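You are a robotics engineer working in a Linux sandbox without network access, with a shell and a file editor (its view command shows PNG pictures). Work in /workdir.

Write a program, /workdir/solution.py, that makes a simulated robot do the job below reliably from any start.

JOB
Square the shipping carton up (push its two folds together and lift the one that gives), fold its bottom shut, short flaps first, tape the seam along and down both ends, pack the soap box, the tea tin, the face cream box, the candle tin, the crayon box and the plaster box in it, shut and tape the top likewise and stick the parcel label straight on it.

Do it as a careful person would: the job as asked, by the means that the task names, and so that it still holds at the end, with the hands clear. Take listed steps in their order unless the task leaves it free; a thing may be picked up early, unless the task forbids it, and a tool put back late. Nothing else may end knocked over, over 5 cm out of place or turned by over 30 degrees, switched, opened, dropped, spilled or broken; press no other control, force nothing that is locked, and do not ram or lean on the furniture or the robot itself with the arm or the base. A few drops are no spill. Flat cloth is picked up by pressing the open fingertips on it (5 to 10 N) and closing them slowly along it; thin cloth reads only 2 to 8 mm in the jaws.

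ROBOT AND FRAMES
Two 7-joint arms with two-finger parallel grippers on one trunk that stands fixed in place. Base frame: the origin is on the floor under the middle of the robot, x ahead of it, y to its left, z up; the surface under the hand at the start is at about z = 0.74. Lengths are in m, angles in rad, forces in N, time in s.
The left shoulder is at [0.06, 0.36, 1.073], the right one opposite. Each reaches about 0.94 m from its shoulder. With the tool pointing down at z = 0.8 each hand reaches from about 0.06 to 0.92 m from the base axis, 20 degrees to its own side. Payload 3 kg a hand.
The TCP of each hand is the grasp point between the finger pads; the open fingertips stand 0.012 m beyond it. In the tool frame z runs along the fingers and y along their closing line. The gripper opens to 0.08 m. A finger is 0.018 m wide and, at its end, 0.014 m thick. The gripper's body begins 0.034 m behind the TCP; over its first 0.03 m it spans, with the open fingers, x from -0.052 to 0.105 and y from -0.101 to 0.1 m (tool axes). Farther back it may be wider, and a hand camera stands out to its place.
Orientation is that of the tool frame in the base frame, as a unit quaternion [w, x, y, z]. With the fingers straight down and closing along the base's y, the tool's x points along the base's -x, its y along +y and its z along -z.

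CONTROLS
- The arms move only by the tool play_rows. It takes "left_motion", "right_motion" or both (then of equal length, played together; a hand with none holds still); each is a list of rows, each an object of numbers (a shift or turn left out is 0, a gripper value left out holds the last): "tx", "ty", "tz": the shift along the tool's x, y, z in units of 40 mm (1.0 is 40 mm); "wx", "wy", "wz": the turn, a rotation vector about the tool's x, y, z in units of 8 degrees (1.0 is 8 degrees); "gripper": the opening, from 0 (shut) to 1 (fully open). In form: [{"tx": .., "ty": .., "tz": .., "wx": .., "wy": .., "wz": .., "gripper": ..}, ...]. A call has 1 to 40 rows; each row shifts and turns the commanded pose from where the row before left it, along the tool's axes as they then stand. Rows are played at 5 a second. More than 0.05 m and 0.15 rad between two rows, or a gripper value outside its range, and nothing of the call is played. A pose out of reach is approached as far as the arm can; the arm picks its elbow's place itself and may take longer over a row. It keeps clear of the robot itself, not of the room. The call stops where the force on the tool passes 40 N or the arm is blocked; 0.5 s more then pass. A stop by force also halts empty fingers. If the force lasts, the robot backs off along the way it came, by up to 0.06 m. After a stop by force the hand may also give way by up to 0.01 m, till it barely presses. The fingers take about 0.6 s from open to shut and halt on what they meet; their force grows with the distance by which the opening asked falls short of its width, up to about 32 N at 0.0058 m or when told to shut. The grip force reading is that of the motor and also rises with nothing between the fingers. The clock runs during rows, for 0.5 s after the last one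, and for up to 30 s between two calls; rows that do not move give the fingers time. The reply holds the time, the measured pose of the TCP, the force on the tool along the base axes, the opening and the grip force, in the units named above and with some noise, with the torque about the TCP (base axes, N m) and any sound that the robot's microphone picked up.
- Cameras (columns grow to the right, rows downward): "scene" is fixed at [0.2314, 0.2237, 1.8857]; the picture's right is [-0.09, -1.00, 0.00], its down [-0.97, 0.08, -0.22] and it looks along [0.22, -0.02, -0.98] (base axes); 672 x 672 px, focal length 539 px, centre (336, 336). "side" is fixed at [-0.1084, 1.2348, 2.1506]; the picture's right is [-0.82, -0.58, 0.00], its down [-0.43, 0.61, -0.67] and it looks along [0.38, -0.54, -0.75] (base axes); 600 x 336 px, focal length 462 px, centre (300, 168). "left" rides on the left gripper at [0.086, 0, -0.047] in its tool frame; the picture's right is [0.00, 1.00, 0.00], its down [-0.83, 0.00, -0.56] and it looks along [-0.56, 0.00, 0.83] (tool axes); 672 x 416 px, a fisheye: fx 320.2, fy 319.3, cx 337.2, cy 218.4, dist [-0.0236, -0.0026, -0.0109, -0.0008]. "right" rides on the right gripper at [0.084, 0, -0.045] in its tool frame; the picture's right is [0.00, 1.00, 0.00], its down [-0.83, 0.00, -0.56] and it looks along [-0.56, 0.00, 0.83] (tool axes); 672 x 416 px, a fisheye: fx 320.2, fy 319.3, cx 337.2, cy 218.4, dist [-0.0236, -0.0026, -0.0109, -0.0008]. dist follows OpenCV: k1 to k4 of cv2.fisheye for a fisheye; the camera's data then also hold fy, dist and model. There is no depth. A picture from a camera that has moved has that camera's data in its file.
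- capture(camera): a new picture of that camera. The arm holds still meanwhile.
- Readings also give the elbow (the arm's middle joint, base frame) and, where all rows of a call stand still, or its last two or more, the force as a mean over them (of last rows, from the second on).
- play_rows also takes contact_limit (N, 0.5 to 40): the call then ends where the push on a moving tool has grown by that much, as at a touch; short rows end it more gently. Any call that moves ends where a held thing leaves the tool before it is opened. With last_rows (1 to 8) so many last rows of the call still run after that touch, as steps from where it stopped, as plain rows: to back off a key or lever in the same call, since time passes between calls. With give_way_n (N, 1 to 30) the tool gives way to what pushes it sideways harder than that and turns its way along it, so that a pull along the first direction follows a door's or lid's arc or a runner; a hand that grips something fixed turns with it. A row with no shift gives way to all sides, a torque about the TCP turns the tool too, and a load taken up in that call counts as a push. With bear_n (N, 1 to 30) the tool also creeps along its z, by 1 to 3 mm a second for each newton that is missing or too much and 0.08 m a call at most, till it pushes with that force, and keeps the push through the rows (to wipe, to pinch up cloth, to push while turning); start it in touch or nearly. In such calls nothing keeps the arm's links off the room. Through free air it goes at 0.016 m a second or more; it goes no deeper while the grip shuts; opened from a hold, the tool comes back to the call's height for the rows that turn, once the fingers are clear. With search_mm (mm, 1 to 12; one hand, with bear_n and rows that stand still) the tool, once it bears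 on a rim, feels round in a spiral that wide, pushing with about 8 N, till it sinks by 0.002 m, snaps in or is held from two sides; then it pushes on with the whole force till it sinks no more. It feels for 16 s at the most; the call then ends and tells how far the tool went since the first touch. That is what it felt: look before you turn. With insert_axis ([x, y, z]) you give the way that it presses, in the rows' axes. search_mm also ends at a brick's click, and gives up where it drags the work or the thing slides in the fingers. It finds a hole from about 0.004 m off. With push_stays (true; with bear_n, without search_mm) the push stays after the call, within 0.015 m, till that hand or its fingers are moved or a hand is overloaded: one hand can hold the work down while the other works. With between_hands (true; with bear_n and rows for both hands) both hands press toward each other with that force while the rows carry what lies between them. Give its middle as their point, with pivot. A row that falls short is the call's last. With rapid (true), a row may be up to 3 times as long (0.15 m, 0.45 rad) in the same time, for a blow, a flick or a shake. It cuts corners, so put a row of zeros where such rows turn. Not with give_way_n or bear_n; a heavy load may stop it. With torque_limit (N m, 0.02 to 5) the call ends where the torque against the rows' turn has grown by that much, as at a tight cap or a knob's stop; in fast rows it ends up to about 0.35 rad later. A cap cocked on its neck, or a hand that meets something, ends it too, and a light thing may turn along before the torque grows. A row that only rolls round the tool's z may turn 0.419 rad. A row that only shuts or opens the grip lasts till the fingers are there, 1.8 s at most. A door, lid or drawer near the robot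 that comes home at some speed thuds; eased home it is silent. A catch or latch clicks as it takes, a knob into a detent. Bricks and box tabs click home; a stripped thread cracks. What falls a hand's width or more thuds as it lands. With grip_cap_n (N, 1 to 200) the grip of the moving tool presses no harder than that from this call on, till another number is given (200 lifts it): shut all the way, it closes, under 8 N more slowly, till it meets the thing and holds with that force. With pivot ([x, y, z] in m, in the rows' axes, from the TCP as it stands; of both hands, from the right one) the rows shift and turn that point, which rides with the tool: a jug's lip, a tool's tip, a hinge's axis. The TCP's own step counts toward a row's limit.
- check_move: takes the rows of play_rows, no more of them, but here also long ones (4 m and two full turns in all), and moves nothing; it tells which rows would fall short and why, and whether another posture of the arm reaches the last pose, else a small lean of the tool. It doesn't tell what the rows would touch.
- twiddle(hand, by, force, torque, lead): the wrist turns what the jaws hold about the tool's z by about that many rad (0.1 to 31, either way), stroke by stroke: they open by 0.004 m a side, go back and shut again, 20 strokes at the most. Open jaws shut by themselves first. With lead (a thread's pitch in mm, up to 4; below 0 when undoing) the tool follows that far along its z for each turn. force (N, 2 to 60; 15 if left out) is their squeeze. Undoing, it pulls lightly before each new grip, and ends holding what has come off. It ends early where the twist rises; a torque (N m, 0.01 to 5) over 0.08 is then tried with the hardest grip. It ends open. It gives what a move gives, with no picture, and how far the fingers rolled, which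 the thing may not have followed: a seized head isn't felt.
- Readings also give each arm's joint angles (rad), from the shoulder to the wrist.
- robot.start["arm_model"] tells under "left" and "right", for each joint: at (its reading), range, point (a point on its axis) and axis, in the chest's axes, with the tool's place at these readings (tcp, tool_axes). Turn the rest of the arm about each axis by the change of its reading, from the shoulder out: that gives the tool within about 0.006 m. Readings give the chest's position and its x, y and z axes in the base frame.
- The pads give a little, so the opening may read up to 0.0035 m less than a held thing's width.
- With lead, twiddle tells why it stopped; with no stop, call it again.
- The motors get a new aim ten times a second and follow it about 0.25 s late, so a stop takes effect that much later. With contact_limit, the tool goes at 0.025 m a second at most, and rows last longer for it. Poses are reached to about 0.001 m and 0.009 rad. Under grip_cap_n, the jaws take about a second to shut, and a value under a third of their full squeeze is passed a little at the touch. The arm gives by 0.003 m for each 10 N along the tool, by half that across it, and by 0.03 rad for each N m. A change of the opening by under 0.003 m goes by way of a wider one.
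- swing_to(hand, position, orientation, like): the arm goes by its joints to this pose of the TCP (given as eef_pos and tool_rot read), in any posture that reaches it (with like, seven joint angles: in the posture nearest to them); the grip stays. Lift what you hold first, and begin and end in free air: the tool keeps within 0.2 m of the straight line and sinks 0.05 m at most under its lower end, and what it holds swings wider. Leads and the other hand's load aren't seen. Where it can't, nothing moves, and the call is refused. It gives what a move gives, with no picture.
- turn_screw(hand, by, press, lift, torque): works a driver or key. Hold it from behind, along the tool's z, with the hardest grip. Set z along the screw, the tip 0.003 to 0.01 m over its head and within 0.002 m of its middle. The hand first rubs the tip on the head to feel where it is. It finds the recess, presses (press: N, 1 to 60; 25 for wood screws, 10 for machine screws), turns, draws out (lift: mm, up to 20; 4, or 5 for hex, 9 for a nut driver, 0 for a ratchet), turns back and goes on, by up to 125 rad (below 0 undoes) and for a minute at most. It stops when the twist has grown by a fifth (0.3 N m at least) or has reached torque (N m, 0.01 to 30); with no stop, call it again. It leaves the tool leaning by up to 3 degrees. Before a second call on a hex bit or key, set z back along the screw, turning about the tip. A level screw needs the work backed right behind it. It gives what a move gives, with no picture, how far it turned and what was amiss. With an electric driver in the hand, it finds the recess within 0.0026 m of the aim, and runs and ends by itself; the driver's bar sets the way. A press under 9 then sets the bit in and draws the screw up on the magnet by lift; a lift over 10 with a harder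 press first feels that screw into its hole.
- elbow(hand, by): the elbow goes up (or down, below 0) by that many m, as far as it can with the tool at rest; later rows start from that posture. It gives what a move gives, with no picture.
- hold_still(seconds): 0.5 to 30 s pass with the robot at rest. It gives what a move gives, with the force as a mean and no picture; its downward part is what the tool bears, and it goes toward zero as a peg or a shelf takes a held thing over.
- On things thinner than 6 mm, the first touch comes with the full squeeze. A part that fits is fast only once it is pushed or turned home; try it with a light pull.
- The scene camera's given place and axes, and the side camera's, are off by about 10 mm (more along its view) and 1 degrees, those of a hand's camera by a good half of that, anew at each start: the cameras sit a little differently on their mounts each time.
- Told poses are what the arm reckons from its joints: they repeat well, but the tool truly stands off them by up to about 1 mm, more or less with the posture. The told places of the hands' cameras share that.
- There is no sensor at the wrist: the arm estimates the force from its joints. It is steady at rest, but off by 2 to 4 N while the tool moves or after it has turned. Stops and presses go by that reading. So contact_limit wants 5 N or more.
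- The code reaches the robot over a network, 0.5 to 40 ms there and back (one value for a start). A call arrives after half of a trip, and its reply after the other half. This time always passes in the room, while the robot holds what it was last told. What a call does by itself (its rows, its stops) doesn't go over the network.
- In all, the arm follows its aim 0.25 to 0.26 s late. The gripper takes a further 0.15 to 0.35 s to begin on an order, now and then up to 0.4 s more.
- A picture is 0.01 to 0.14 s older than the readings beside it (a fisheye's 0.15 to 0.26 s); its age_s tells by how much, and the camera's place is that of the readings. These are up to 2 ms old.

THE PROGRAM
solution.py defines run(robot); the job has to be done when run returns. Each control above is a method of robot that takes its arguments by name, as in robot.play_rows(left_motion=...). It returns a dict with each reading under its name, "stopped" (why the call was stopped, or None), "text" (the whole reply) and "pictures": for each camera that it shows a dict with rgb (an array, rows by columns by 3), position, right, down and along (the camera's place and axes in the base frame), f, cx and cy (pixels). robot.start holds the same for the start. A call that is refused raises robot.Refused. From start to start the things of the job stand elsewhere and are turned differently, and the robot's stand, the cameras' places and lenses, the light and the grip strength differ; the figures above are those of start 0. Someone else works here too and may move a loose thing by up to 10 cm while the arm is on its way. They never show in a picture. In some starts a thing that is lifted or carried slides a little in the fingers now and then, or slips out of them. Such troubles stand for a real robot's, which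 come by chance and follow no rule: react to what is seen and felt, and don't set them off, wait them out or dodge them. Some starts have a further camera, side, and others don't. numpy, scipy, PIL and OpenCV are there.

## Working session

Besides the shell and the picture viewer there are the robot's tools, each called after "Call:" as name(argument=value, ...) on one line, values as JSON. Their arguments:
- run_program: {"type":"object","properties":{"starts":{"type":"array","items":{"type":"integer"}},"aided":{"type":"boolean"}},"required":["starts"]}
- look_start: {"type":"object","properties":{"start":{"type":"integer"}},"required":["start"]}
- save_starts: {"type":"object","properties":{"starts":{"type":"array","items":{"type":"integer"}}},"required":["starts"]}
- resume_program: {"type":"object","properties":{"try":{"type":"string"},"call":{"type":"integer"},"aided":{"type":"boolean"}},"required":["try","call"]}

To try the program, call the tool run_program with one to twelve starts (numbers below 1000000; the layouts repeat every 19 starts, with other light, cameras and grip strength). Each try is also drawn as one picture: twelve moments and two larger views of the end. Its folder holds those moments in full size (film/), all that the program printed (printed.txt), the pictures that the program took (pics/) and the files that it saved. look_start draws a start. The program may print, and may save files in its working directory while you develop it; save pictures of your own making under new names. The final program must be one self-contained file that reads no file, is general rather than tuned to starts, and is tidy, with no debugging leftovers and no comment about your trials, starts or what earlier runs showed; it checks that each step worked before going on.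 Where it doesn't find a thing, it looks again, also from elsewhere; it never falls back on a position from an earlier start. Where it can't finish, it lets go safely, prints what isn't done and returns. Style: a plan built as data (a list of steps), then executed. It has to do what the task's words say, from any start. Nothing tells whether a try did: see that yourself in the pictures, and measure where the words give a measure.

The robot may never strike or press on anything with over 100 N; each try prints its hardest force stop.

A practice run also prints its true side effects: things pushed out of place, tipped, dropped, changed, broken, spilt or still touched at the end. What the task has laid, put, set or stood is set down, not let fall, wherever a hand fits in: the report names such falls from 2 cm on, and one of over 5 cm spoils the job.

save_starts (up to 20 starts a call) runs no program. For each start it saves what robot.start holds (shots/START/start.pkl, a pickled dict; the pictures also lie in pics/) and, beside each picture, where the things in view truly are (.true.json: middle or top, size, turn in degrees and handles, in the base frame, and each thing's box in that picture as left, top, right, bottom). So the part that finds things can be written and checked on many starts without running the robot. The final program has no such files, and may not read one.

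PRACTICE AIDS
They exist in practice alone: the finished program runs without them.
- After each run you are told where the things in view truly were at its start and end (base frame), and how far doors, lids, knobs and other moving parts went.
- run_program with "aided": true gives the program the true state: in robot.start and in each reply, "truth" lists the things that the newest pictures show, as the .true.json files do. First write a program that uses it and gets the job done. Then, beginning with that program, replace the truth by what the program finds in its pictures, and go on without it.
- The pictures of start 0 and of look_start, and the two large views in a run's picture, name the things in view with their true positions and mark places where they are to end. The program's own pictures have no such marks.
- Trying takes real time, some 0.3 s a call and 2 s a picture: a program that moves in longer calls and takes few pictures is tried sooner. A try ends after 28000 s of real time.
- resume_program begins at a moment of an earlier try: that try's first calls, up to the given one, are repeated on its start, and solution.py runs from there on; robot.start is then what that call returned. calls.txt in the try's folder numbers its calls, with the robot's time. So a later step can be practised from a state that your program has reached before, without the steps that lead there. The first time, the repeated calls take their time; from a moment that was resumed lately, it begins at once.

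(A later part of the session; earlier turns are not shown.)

Call:
resume_program(try="056_start11", call=133, aided=true)

```text
start 11: the program ran to its end; ended at 638 s after 206 calls; force stops 0; side effects: parcel right is still touched; picture: runs/060_start11/film.png
truly, at the start (base frame, m): shipping carton middle [0.617, 0.268, 0.742], turned -90.0 degrees; soap box middle [0.74, 0.682, 0.758], turned -112.0 degrees; shipping carton inside top [0.573, 0.267, 0.828], turned -90.0 degrees; tea tin middle [0.698, 0.591, 0.765], turned -95.0 degrees; face cream box middle [0.656, 0.5, 0.765], turned -119.0 degrees; candle tin middle [0.662, 0.718, 0.761], turned -150.0 degrees; crayon box middle [0.62, 0.627, 0.754], turned -117.0 degrees; plaster box middle [0.578, 0.536, 0.757], turned -111.0 degrees; parcel label middle [0.598, -0.27, 0.815], turned -105.0 degrees; blue tape gun middle [0.578, -0.095, 0.769], turned -2.0 degrees; shipping carton right bottom flap middle [0.529, 0.062, 0.745], turned to -0.0 degrees (shut 90.0, open 0.0); shipping carton back bottom flap middle [0.525, 0.097, 0.752], turned to 0.0 degrees (shut 90.0, open 0.0); shipping carton back wall middle [0.618, 0.098, 0.752], turned to 178.0 degrees (shut 90.0, open 0.0); shipping carton back top flap middle [0.712, 0.098, 0.752], turned to 0.0 degrees (shut 90.0, open 0.0); shipping carton front bottom flap middle [0.523, 0.267, 0.742], turned to 0.0 degrees (shut 90.0, open 0.0); label feeder middle [0.623, -0.277, 0.777], turned -105.0 degrees
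truly, at the end (base frame, m): shipping carton middle [0.244, 0.135, 0.83], turned -177.0 degrees; soap box middle [0.74, 0.682, 0.758], turned -112.0 degrees; shipping carton inside top [0.217, 0.049, 0.866], turned -177.0 degrees; tea tin middle [0.698, 0.591, 0.765], turned -95.0 degrees; face cream box middle [0.656, 0.5, 0.765], turned -119.0 degrees; candle tin middle [0.662, 0.718, 0.761], turned -150.0 degrees; crayon box middle [0.62, 0.627, 0.754], turned -117.0 degrees; plaster box middle [0.578, 0.536, 0.757], turned -111.0 degrees; parcel label middle [0.598, -0.27, 0.815], turned -105.0 degrees; shipping carton left bottom flap middle [0.272, 0.053, 0.918], turned to 89.6 degrees (shut 90.0, open 0.0); shipping carton left wall middle [0.335, 0.053, 0.912], turned to 87.8 degrees (shut 90.0, open 0.0); shipping carton back bottom flap middle [0.206, 0.004, 0.871], turned to 83.2 degrees (shut 90.0, open 0.0); shipping carton front bottom flap middle [0.209, 0.092, 0.873], turned to 84.0 degrees (shut 90.0, open 0.0); shipping carton back wall middle [0.245, -0.038, 0.831], turned to 92.2 degrees (shut 90.0, open 0.0); shipping carton left top flap middle [0.395, 0.053, 0.844], turned to 1.2 degrees (shut 90.0, open 0.0); shipping carton right bottom flap middle [0.155, 0.044, 0.813], turned to 89.6 degrees (shut 90.0, open 0.0)
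truly, parts that move: shipping carton right bottom flap turns from 90 (shut) to 0 (open) degrees: -0 at the start, -0 to 124.8 on the way, 89.6 at the end; shipping carton back bottom flap turns from 90 (shut) to 0 (open) degrees: 0 at the start, -1.4 to 90.3 on the way, 83.2 at the end; shipping carton back wall turns from 90 (shut) to 0 (open) degrees: 178 at the start, 45 to 178 on the way, 92.2 at the end; shipping carton back top flap turns from 90 (shut) to 0 (open) degrees: 0 at the start, -1.2 to 2.8 on the way, 0.6 at the end; shipping carton front bottom flap turns from 90 (shut) to 0 (open) degrees: 0 at the start, -1.5 to 90.3 on the way, 84 at the end; shipping carton left bottom flap turns from 90 (shut) to 0 (open) degrees: 0 at the start, 0 to 126.6 on the way, 89.6 at the end; shipping carton left wall turns from 90 (shut) to 0 (open) degrees: 2 at the start, 2 to 107.3 on the way, 87.8 at the end; shipping carton left top flap turns from 90 (shut) to 0 (open) degrees: 0 at the start, 0 to 1.5 on the way, 1.2 at the end
trouble 9 #145 start_tape:1828 the tape has not stuck to the carton
trouble 12 #239 check_tape:1872>see_flaps_again:1446 the carton is not to be seen
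flaws [] left 7
```

```bash
cd /workdir; dev/lg 059 8 12 | head -52; dev/lg 058 9 12 | head -48;  dev/lg 060 9 12 | head -70
```

```text
--- 059_start2
== 8 take the tape gun (call 99,cpu 1,07:12)
 #100 play11 t=194.8 R(.591,-.378,.924) F(0,2,1) o45.3 | C=544,92,876,178,90 
GUN (.523,-.372,-4) err [ 1. -1.] 0
 #103 play3 t=197.6 R(.561,-.374,.804) F(1,-1,1) o45.3 | 
 #104 play2 t=200.1 R(.561,-.375,.754) F(-1,2,1) o45.3 | 
 #105 play1 t=201.7 R(.561,-.374,.754) F(-1,-1,-0) o21.9 M-.1 | bluet@r=39,0,-15,17,-15 
 #106 play3 t=203.5 R(.562,-.375,.865) F(-0,2,-6) o21.9 M.3 | bluet@r=37,-0,-21,17,-7 
== 9 start the tape on the bottom's far end (call 106,cpu 1,07:13)
 #107 play15 t=207.1 R(.688,-.193,1.142) F(1,-3,-10) o21.9 M.1 | 
 #108 play4 t=209.2 R(.689,-.133,1.087) F(0,-1,-10) o21.9 M-.2 | 
 #109 play6 t=210.9 R(.689,-.102,1.087) F(1,-4,-10) o21.9 M-.2 | bluet@r=38,0,-16,17,-14 
 #110 play6 t=213.3 R(.712,.015,1.151) F(0,-2,-10) o21.9 M-.0 | 
 #111 play2 t=216.1 R(.712,.015,1.104) F(1,2,-2) o21.9 M.2 | heard: rip STOP stopped in row 2 (right hand): the force on the tool changed by as much as was asked; the commanded pose now l
 #112 play1 t=217.6 R(.712,.015,1.111) F(1,1,-5) o21.9 M-.1 | fbf=89 
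 #113 play2 t=218.5 R(.712,.015,1.106) F(1,1,-1) o21.9 M.3 | 
 #114 play1 t=219.2 R(.712,.015,1.105) F(3,-0,2) o21.9 M.5 | 
 #115 play9 t=221.7 R(.818,.013,1.021) F(0,-0,-5) o21.9 M-.1 | bbf=88 heard: snap 
 #116 play29 t=228.0 R(.679,.015,1.135) F(6,2,-1) o24.0 M-.6 | bluet@r=35,-4,-15,24,-14 heard: rip,rip,rip 
== 10 tape the bottom's seam and near end (call 116,cpu 2,07:14)
 #117 play5 t=229.5 R(.673,.015,1.103) F(8,-0,-3) o33.6 | C=524,95,876,180,90 bluet@r=28,-14,-16,44,-14 heard: rip 
 #118 play2 t=230.4 L(.483,.015,.970) F(2,-2,1) o59.4 | C=266,121,785,-177,89 bluet@r=26,0,-17,18,-13 heard: snap 
 #119 play16 t=234.2 L(.541,.074,.983) F(5,-1,1) o79.5 | C=711,183,147,166,81 heard: thud,thud 
 #122 play1 t=236.9 L(.540,.076,.976) F(5,-2,-0) o79.5 | 
 #123 play2 t=237.8 L(.541,.076,.949) F(5,-2,2) o79.5 | 
 #124 play2 t=238.8 L(.541,.076,.943) F(6,-2,2) o79.5 | 
 #125 play2 t=239.7 L(.541,.076,.940) F(5,-2,2) o79.5 | 
 #126 play2 t=240.6 L(.541,.076,.935) F(5,-2,1) o79.5 | 
 #127 play2 t=241.5 L(.541,.077,.931) F(6,-2,-0) o79.5 | 
 #128 play2 t=242.4 L(.540,.077,.928) F(4,-1,0) o79.5 | 
 #129 play2 t=243.3 L(.541,.077,.923) F(5,-2,0) o79.5 | 
 #130 play20 t=247.8 R(.291,.025,1.091) F(2,2,-2) o21.9 M.5 | 
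 #131 play15 t=251.3 R(.264,.026,1.007) F(-0,1,-1) o21.9 M.7 | 
 #132 play8 t=253.4 R(.324,.025,1.058) F(0,0,-4) o21.9 M.7 | 
 #133 play2 t=254.3 R(.343,.024,1.063) F(0,1,-2) o21.9 M.5 | 
 #134 play2 t=255.3 R(.363,.023,1.065) F(-0,1,-3) o21.9 M.5 | 
 #135 play1 t=256.0 R(.369,.023,1.058) F(-1,2,-3) o21.9 M.4 | 
 #136 play7 t=258.1 R(.330,.025,1.159) F(1,1,-4) o21.9 M.4 | 
 #137 play3 t=259.2 L(.542,.136,1.026) F(5,-1,-0) o79.5 | 
== 11 put the tape gun back (call 137,cpu 2,07:14)
 #138 play20 t=263.9 R(.563,-.375,.864) F(-0,2,1) o21.9 M.5 | bluet@r=25,-0,-19,18,-8 
 #139 play3 t=268.8 R(.564,-.375,.756) F(-0,1,1) o21.9 M-.3 | bluet@r=26,-0,-16,17,-12 
 #140 play1 t=270.1 R(.565,-.374,.755) F(1,1,0) o45.0 | bluet=538,-373,769,-4,0 
 #141 play2 t=271.0 R(.564,-.375,.825) F(0,2,-1) o45.0 | 
== 12 check the bottom's tape (call 141,cpu 2,07:15)
 #142 play9 t=273.3 L(.460,.142,1.138) F(4,-2,1) o79.5 R(.458,-.133,1.136) F(-0,2,2) o45.0 | 
CARTON NOT SEEN; guess (.539,.003,-1) sk 1 [90 90 90 90] truth None
 #146 play3 t=278.0 L(.453,.091,1.253) F(4,-1,0) o79.5 | 
 #147 play3 t=279.2 R(.450,-.081,1.251) F(-0,1,0) o45.0 | 
CARTON NOT SEEN; guess (.539,.003,-1) sk 1 [90 90 90 90] truth None
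 #151 play4 t=284.1 L(.494,.173,1.227) F(6,-2,2) o79.5 | 
 #152 play4 t=285.5 R(.490,-.166,1.225) F(-1,0,0) o45.0 | 
--- 058_start5
== 9 start the tape on the bottom's far end (call 129,cpu 4,06:56)
WAY right .18 swings 1 [ 0. .3 .4 2.3 -.2 .6 .6] [-2. -.8 1.8 1.9 2.2 2.1 1.3]
 #130 play4 t=255.6 R(.545,-.140,1.035) F(1,-0,-3) o21.8 M.5 | 
 #131 swin t=258.1 R(.555,-.119,1.232) F(2,2,-5) o21.8 M.4 | 
 #132 swin t=261.2 R(.667,-.117,1.312) F(1,3,-4) o21.8 M.2 | 
 #133 play4 t=263.3 R(.667,-.116,1.143) F(1,1,-4) o21.8 M.2 | 
 #134 play4 t=264.6 R(.668,-.057,1.087) F(2,2,-4) o21.8 M.2 | 
 #135 play6 t=266.4 R(.669,-.025,1.088) F(1,1,-4) o21.8 M.2 | 
 #136 play6 t=268.9 R(.692,.090,1.151) F(1,2,-5) o21.8 M.3 | 
 #137 play2 t=271.6 R(.693,.090,1.104) F(0,1,-2) o21.8 M.1 | heard: rip STOP stopped in row 2 (right hand): the force on the tool changed by as much as was asked; the commanded pose now l
 #138 play1 t=273.1 R(.692,.090,1.110) F(2,-0,-4) o21.8 M-.4 | 
 #139 play2 t=274.0 R(.692,.090,1.105) F(1,0,-2) o21.8 M-.2 | 
 #140 play1 t=274.8 R(.692,.090,1.103) F(0,-0,0) o21.8 M.1 | 
 #141 play1 t=275.5 R(.692,.090,1.103) F(1,0,2) o21.8 M.4 | 
 #142 play1 t=276.2 R(.692,.090,1.102) F(2,1,2) o21.8 M.4 | 
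 #143 play9 t=278.7 R(.795,.087,1.018) F(2,-0,-4) o21.8 M-.4 | heard: snap 
 #144 play28 t=284.8 R(.661,.090,1.132) F(9,-1,0) o22.5 M-1.6 | bbf=88 fbf=88 C=514,169,876,179,90 heard: rip,rip,rip 
== 10 tape the bottom's seam and near end (call 144,cpu 10,06:58)
 #145 play5 t=286.4 R(.662,.087,1.131) F(1,-0,-3) o21.8 M-.0 | C=478,169,876,177,90 bluet@r=36,-0,-15,18,-17 STOP stopped in row 5 (right hand): the force on the tool passed its limit at 45 N
 #146 play2 t=287.3 L(.460,.086,.973) F(-1,-0,0) o59.8 | 
WAY left .04 swings 1 [ 2.3 -1.3 -1.4 2.3 -1.3 1.5 1.4] [ .4 -0. -.1 2.4 1. .8 -2.1]
 #147 play1 t=288.8 L(.460,.087,1.012) F(-2,-0,2) o79.8 | 
 #148 swin t=294.1 L(.521,.153,1.015) F(-5,0,0) o79.8 | 
 #149 play1 t=294.8 L(.521,.152,.976) F(-6,1,-0) o79.8 | 
 #150 play2 t=295.7 L(.521,.152,.949) F(-8,0,0) o79.8 | 
 #151 play2 t=296.6 L(.521,.152,.944) F(-7,0,3) o79.8 | 
 #152 play2 t=297.6 L(.521,.152,.944) F(-10,1,12) o79.8 | 
 #153 play2 t=298.5 L(.521,.152,.944) F(-11,0,18) o79.8 | 
 #154 play1 t=299.2 L(.521,.152,.944) F(-7,0,19) o79.8 | 
 #155 play16 t=303.0 R(.274,.101,1.101) F(1,-1,4) o21.8 M-.9 | heard: rip,rip,rip 
 #156 play13 t=306.1 R(.244,.102,1.019) F(-2,-1,8) o23.9 M-1.8 | bluet@r=37,-4,-14,25,-18 heard: rip 
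 #157 play8 t=308.2 R(.304,.102,1.069) F(-2,-1,12) o26.2 M-2.1 | bluet@r=34,-8,-14,31,-17 heard: rip 
 #158 play2 t=309.1 R(.323,.101,1.075) F(-1,-1,12) o26.5 M-2.3 | heard: rip 
 #159 play2 t=310.1 R(.344,.101,1.076) F(-2,-1,16) o28.3 M-2.2 | bluet@r=35,-11,-14,34,-18 
 #160 play1 t=310.8 R(.349,.101,1.070) F(-3,-0,15) o29.2 | 
 #161 play7 t=312.9 R(.314,.100,1.165) F(0,-2,-4) o21.8 M-.1 | bluet@r=40,-0,-15,17,-17 heard: rip 
 #162 play3 t=314.0 L(.521,.212,1.025) F(-5,-0,0) o79.8 | ftf=2 C=477,173,876,177,90 
== 11 put the tape gun back (call 162,cpu 10,06:59)
WAY right .17 swings 2 [-0. -.6 .9 2.6 2.4 1.2 .5] [ .1 .3 .3 2.3 -.2 .6 .5]
 #163 play2 t=318.1 R(.314,.100,1.224) F(-1,-0,-4) o21.8 M.1 | heard: snap 
 #164 swin t=321.2 R(.485,-.072,1.119) F(-1,-3,-4) o21.8 M.1 | 
 #165 swin t=322.8 R(.548,-.141,.924) F(0,-3,-3) o21.8 M.3 | btf=1 
 #166 play2 t=323.7 R(.547,-.142,.864) F(-2,-3,-3) o21.8 M-.1 | 
 #167 play3 t=328.6 R(.548,-.141,.755) F(1,1,-3) o21.8 M.3 | 
 #168 play1 t=329.5 R(.548,-.141,.755) F(0,-0,0) o44.9 | bluet=508,-142,769,0,0 
 #169 play2 t=330.4 R(.548,-.141,.825) F(1,1,-2) o44.9 | 
== 12 check the bottom's tape (call 169,cpu 13,06:59)
--- 060_start11
== 9 start the tape on the bottom's far end (call 133,cpu 1,07:27)
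WAY right .44 swings 0
 #134 play22 t=264.1 R(.652,-.093,1.142) F(0,-6,-5) o21.9 M.3 | C=472,168,876,-173,90 bluet@r=27,-0,-21,18,31 
 #135 play4 t=265.5 R(.646,-.035,1.090) F(2,-12,4) o27.6 M1.2 | C=472,170,876,-173,90 bluet@r=34,9,-15,2,14 
 #136 play6 t=267.2 R(.642,-.004,1.090) F(4,-8,5) o28.5 M1.0 | bluet@r=36,12,-11,-0,5 
 #137 play6 t=269.1 R(.648,.115,1.151) F(2,-4,-6) o21.9 M.2 | bluet@r=34,-1,-11,17,5 
 #138 play2 t=271.8 R(.648,.115,1.107) F(-0,-0,-1) o21.9 M.1 | bbf=89 fbf=88 C=472,168,876,-173,90 STOP stopped in row 2 (right hand): the force on the tool changed by as much as was asked; the comman
 #139 play1 t=273.2 R(.648,.115,1.113) F(1,-0,-5) o21.9 M-.2 | 
 #140 play2 t=274.2 R(.648,.115,1.108) F(3,0,0) o21.9 M.1 | 
 #141 play1 t=274.9 R(.648,.115,1.107) F(2,-1,1) o21.9 M.2 | 
 #142 play1 t=275.6 R(.648,.115,1.106) F(2,-1,2) o21.9 M.2 | 
 #143 play9 t=277.9 R(.755,.126,1.021) F(-1,1,-4) o21.9 M-.1 | 
 #144 play29 t=284.2 R(.617,.110,1.137) F(6,-2,2) o23.7 M-1.0 | bluet@r=32,-4,-11,24,4 
 #145 play1 t=285.1 R(.613,.111,1.173) F(-0,-1,-3) o21.9 M-.1 | bluet@r=30,0,-10,17,5 
TROUBLE start_tape:1828
Trouble in the step 'start the tape on the bottom's far end': the tape has not stuck to the carton
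WAY right .29 swings 2 [.2 .4 .4 1.7 1.7 1.2 1. ] [ .3 .3 .2 2.3 -.1 .6 .6]
 #147 play2 t=289.6 R(.612,.111,1.234) F(0,-1,-4) o21.9 M.1 | 
 #148 swin t=291.4 R(.558,-.043,1.213) F(-7,3,-2) o21.9 M-.5 | 
 #149 swin t=293.5 R(.523,-.111,.924) F(-4,5,-2) o22.1 M-.4 | bluet@r=25,0,-21,17,27 
 #150 play2 t=294.4 R(.522,-.111,.864) F(-2,6,-4) o22.1 M-.2 | 
 #151 play3 t=299.5 R(.523,-.111,.764) F(-1,-2,-3) o21.9 M-.1 | bbf=86 fbf=85 bluet@r=31,1,-6,17,-5 STOP stopped in row 3 (right hand): the force on the tool changed by as much as was asked; the comma
 #152 play1 t=300.6 R(.523,-.111,.764) F(-1,-2,-2) o35.9 | 
 #153 play13 t=303.8 R(.525,-.111,.964) F(0,-3,-1) o35.9 | 
== 9 start the tape on the bottom's far end (call 170,cpu 20,07:30)
WAY right .42 swings 1 [-0. .3 .5 2.3 -.3 .6 .7] [-2. -1. 1.7 1.8 2.3 2.3 1.4]
 #171 play4 t=345.5 R(.533,-.111,1.035) F(2,-2,-4) o21.9 M.6 | 
 #172 swin t=347.8 R(.544,-.087,1.251) F(1,-5,-5) o21.9 M.3 | 
 #173 swin t=351.0 R(.659,-.086,1.312) F(5,-6,-3) o21.9 M-.1 | 
 #174 play4 t=352.3 R(.658,-.086,1.143) F(4,-7,-4) o21.9 M.2 | 
 #175 play4 t=353.6 R(.649,-.027,1.087) F(5,-10,-2) o21.9 M.1 | 
 #176 play6 t=355.3 R(.645,.004,1.087) F(4,-9,-3) o21.9 M.0 | bluet@r=41,-0,-13,17,-16 
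 #177 play6 t=357.8 R(.648,.122,1.151) F(5,-7,-3) o21.9 M.1 | 
 #178 play2 t=360.5 R(.648,.122,1.107) F(-1,-1,-2) o21.9 M.3 | heard: rip STOP stopped in row 2 (right hand): the force on the tool changed by as much as was asked; the commanded pose now l
 #179 play1 t=362.0 R(.648,.123,1.113) F(-0,-1,-4) o21.9 M-.1 | 
 #180 play2 t=362.9 R(.648,.122,1.108) F(1,1,1) o21.9 M.2 | 
 #181 play1 t=363.6 R(.648,.122,1.107) F(1,1,1) o21.9 M.3 | 
 #182 play1 t=364.3 R(.648,.122,1.106) F(-0,1,1) o21.9 M.5 | 
 #183 play1 t=365.0 R(.648,.122,1.105) F(-0,1,2) o21.9 M.5 | fbf=86 
 #184 play1 t=365.7 R(.648,.122,1.105) F(-0,0,3) o21.9 M.6 | 
 #185 play9 t=368.1 R(.753,.138,1.020) F(-1,0,-5) o21.9 M-.1 | fbf=84 heard: snap 
 #186 play29 t=374.4 R(.617,.118,1.132) F(4,1,-2) o23.7 M-1.0 | C=470,167,876,-173,90 bluet@r=39,-4,-14,23,-15 heard: rip,rip 
== 10 tape the bottom's seam and near end (call 186,cpu 26,07:31)
 #187 play5 t=375.9 R(.610,.117,1.101) F(6,1,-3) o32.2 | C=443,165,876,-171,90 bluet@r=31,-14,-15,41,-15 heard: rip 
 #188 play2 t=376.8 L(.432,.083,.975) F(-2,1,-1) o59.8 | C=244,132,840,179,92 bluet@r=30,0,-16,18,-14 heard: snap 
WAY left .03 swings 1 [ 1.6 -.2 -1. 2.5 -.2 .8 .9] [ .4 -.2 -0. 2.6 1.1 .7 -2. ]
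 #189 play1 t=378.4 L(.432,.083,1.015) F(1,-1,-1) o79.8 | C=245,137,830,-177,88 
 #190 swin t=382.9 L(.470,.155,1.015) F(-6,2,1) o79.8 | 
 #191 play1 t=383.6 L(.469,.155,.975) F(-7,2,0) o79.8 | 
 #192 play2 t=384.5 L(.470,.155,.949) F(-6,2,0) o79.8 | 
 #193 play2 t=385.4 L(.470,.155,.943) F(-6,1,-1) o79.8 | 
 #194 play2 t=386.3 L(.470,.155,.940) F(-7,3,-1) o79.8 | 
 #195 play2 t=387.2 L(.469,.155,.935) F(-6,2,0) o79.8 | 
 #196 play2 t=388.1 L(.469,.155,.931) F(-6,1,1) o79.8 | 
 #197 play2 t=389.1 L(.469,.155,.927) F(-4,2,1) o79.8 | 
 #198 play2 t=390.0 L(.469,.154,.924) F(-6,2,1) o79.8 | 
 #199 play20 t=394.6 R(.233,.063,1.090) F(-2,-1,-3) o21.9 M.4 | 
 #200 play15 t=398.1 R(.206,.060,1.010) F(-5,0,13) o22.1 M-.6 | fbf=86 C=244,137,828,-177,88 
 #201 play8 t=400.2 R(.265,.067,1.056) F(-5,-2,-3) o21.9 M.4 | C=245,137,830,-177,88 
 #202 play2 t=401.3 R(.284,.070,1.062) F(-5,0,-4) o21.9 M.4 | 
 #203 play2 t=402.2 R(.304,.073,1.063) F(-4,1,-3) o21.9 M.3 | 
 #204 play1 t=402.9 R(.309,.074,1.057) F(-5,1,-3) o21.9 M.5 | 
 #205 play7 t=404.8 R(.271,.068,1.156) F(-2,1,-6) o21.9 M.6 | btf=1 
 #206 play3 t=406.2 L(.460,.215,1.025) F(-4,-0,0) o79.8 | 
== 11 put the tape gun back (call 206,cpu 27,07:32)
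WAY right .20 swings 2 [ 0. -.7 .8 2.8 2.2 1.4 .5] [-.1 .3 .5 2.3 -.3 .6 .7]
 #207 play2 t=410.3 R(.271,.068,1.216) F(-5,0,-4) o21.9 M.4 | 
 #208 swin t=412.9 R(.361,-.149,1.147) F(-5,4,-5) o21.9 M-.4 | bluet@r=27,0,-19,18,-5 
 #209 swin t=415.4 R(.533,-.111,.923) F(-5,5,-4) o21.9 M-.4 | 
```

```bash
cd /workdir; diff bak/src_0700/g_poses.py src/g_poses.py; diff bak/src_0700/h_job.py src/h_job.py
```

```text
109,111c109,113
< GUN_GRIP, GUN_SAG = shift(0.04, 0, -0.015) @ DOWN, 3
< GUN_BALLS = np.array(beads((-0.045, 0, 0), (0.06, 0, 0), 0.02) + beads((0.18, -0.01, 0), ROLLER, 0.026)
<                      + [(*point, 0.028) for point in disc(ROLL * (1, 1, 0), 0.03)[::6]])
---
> GUN_GRIP = shift(0.04, 0, -0.015) @ DOWN
> GUN_BALLS = placed(inv(GUN_GRIP), np.array(
>     beads((-0.045, 0, 0), (0.06, 0, 0), 0.02) + beads((0.18, -0.01, 0), ROLLER, 0.026)
>     + [(*point, 0.028) for point in disc(ROLL * (1, 1, 0), 0.03)[::6]]))
> SAGGING_GUN_BALLS = np.concatenate([GUN_BALLS, placed(turn(Y, 28), GUN_BALLS)])
119,120c121
<     gun = shift(x, 0, z) @ turn(Y, -lean) @ axes(-Y, -Z) @ pose(-ROLLER)
<     return gun @ GUN_GRIP @ turn(Z, -wring) @ turn(Y, -GUN_SAG)
---
>     return shift(x, 0, z) @ turn(Y, -lean) @ axes(-Y, -Z) @ pose(-ROLLER) @ GUN_GRIP @ turn(Z, -wring)
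127,133c128,138
< TAPE_APPROACH = gun_track((0.150, 0.04, -22), (0.146, -0.03, -29), (0.142, -0.053, -34))
< TAPE_CLIMB = gun_track((0.133, -0.053, -35, -8), (0.134, -0.012, -32, -10), (0.134, 0, -22, -10),
<                        (0.131, 0.009, -8, -10), (0.120, 0.011, 0, -7))
< TAPE_TOUCH = gun_pose(0.116, 0.012, 0, -4)
< TAPE_FAR_HALF = gun_track((0.10, 0.009, -2, -4), (0.08, 0.009, -8, -2), (0.05, 0.009, -17, -1), (0.02, 0.009, -25))
< TAPE_NEAR_HALF = gun_track(*((0.02 - 0.147 * k, 0.009, 72 * k - 25) for k in sweep(0.08, 1, 0.08)))
< TAPE_DESCENT = gun_track((-0.137, 0.002, 49), (-0.139, -0.008, 53), (-0.136, -0.018, 55, 2), (-0.135, -0.034, 55, 9),
---
> # Laying the gun's side against the right wall undoes any sag in the fingers.
> GUN_STRAIGHTEN = np.array([shift(y=-WIDTH / 2 - CARD - 0.029 - gap) @ gun_pose(0.08, z, -12)
>                            for gap, z in ((0.09, 0.03), (0.09, -0.025), (0.03, -0.025), (-0.001, -0.025),
>                                           (0.015, -0.025), (0.015, 0.06))])
> GUN_FEEL = gun_track((0.06, 0.06, -25), (0.06, 0.0135, -25))
> TAPE_APPROACH = gun_track((0.06, 0.04, -25), (0.150, 0.04, -22), (0.146, -0.03, -29), (0.142, -0.053, -34))
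> TAPE_CLIMB = gun_track((0.134, -0.053, -35, -6), (0.134, -0.015, -30, -7), (0.134, -0.002, -12, -6),
>                        (0.130, 0.008, 0, -4), (0.122, 0.0105, 0, -1), (0.10, 0.0105, -2))
> TAPE_FAR_HALF = gun_track((0.08, 0.0105, -8), (0.05, 0.0105, -17), (0.02, 0.0105, -25))
> TAPE_NEAR_HALF = gun_track(*((0.02 - 0.147 * k, 0.010, 72 * k - 25) for k in sweep(0.08, 1, 0.08)))
> TAPE_DESCENT = gun_track((-0.134, 0.003, 49), (-0.137, -0.008, 53, 1), (-0.136, -0.018, 55, 4), (-0.135, -0.034, 55, 9),
138c143
< TAPE_TRACK = np.concatenate([TAPE_APPROACH, TAPE_CLIMB, TAPE_FAR_HALF, TAPE_NEAR_HALF,
---
> TAPE_TRACK = np.concatenate([GUN_STRAIGHTEN, GUN_FEEL, TAPE_APPROACH, TAPE_CLIMB, TAPE_FAR_HALF, TAPE_NEAR_HALF,
140d144
< 
29c29,30
<         self.gun_home = self.handle = self.pinch = None
---
>         self.gun_home = self.pinch = None
>         self.gun_slip = pose()  # how far the gun has slid along its handle, in the tool's frame
151c152
<         far_end = lifted(TAPE_TRACK[:12], UPRIGHT_RIM - TABLE)
---
>         far_end = lifted(np.concatenate([TAPE_APPROACH, TAPE_CLIMB]), UPRIGHT_RIM - TABLE)
444,447c445,447
<         self.handle = handle_share(*self.eyes.snap("right"))
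<         rig.room["gun"], rig.load["right"] = [], placed(inv(GUN_GRIP), GUN_BALLS)
<         self.put_down["right"] = self.lower_gun
<         rig.rise("right", by=0.09)
---
>         rig.room["gun"], rig.load["right"] = [], SAGGING_GUN_BALLS
>         self.put_down["right"], self.gun_slip = self.lower_gun, pose()
>         rig.rise("right", by=0.11)
451c451
<         rig, grip = self.rig, self.gun @ GUN_GRIP
---
>         rig, grip = self.rig, self.gun @ GUN_GRIP @ self.gun_slip
453c453,454
<             rig.reach(right=[lifted(grip, 0.075), grip])
---
>             rig.load["right"] = SAGGING_GUN_BALLS
>             rig.reach(right=[lifted(grip, 0.11), grip])
457,458c458,459
<     def start_tape(self):
<         """Presses the tape's end on the far wall and rolls up over the edge."""
---
>     def set_gun(self):
>         """Straightens the gun in the fingers, and feels on the carton's top how far it has slid."""
461c462,471
<         if handle_share(*self.eyes.snap("right")) < 0.88 * self.handle:
---
>         rig.go(right=frame @ GUN_STRAIGHTEN[1:3])
>         rig.go(right=frame @ GUN_STRAIGHTEN[3], speed=0.03)
>         over, touch = frame @ GUN_FEEL
>         rig.load["right"] = GUN_BALLS
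>         rig.go(right=[*frame @ GUN_STRAIGHTEN[4:], over])
>         if rig.go(right=lifted(touch, -0.012), contact_limit=5):
>             raise Trouble("the tape gun does not meet the carton")
>         rig.bear("right", lifted(rig.aim["right"], 0.002), 8)
>         self.gun_slip = shift((rig.tool("right")[2, 3] - touch[2, 3]) / touch[2, 0])
>         if abs(self.gun_slip[0, 3]) > 0.022:
463c473,478
<         rig.go(right=frame @ TAPE_APPROACH, speed=0.1)
---
> 
>     def start_tape(self):
>         """Presses the tape's end on the far wall and rolls up over the edge."""
>         rig, frame = self.rig, self.carton.frame
>         self.set_gun()
>         rig.go(right=frame @ TAPE_APPROACH @ self.gun_slip, speed=0.15)
465c480
<         rig.go(right=frame @ TAPE_CLIMB, speed=0.04, spin=25)
---
>         rig.go(right=frame @ TAPE_CLIMB @ self.gun_slip, speed=0.04, spin=25)
477,478d491
<         rig.bear("right", frame @ TAPE_TOUCH, 10)
<         felt = shift(rig.aim["right"][2, 3] - (frame @ TAPE_TOUCH)[2, 3] + 0.003)
482c495
<                 rig.go(right=frame @ track @ felt, **options)
---
>                 rig.go(right=frame @ track @ self.gun_slip, **options)
```

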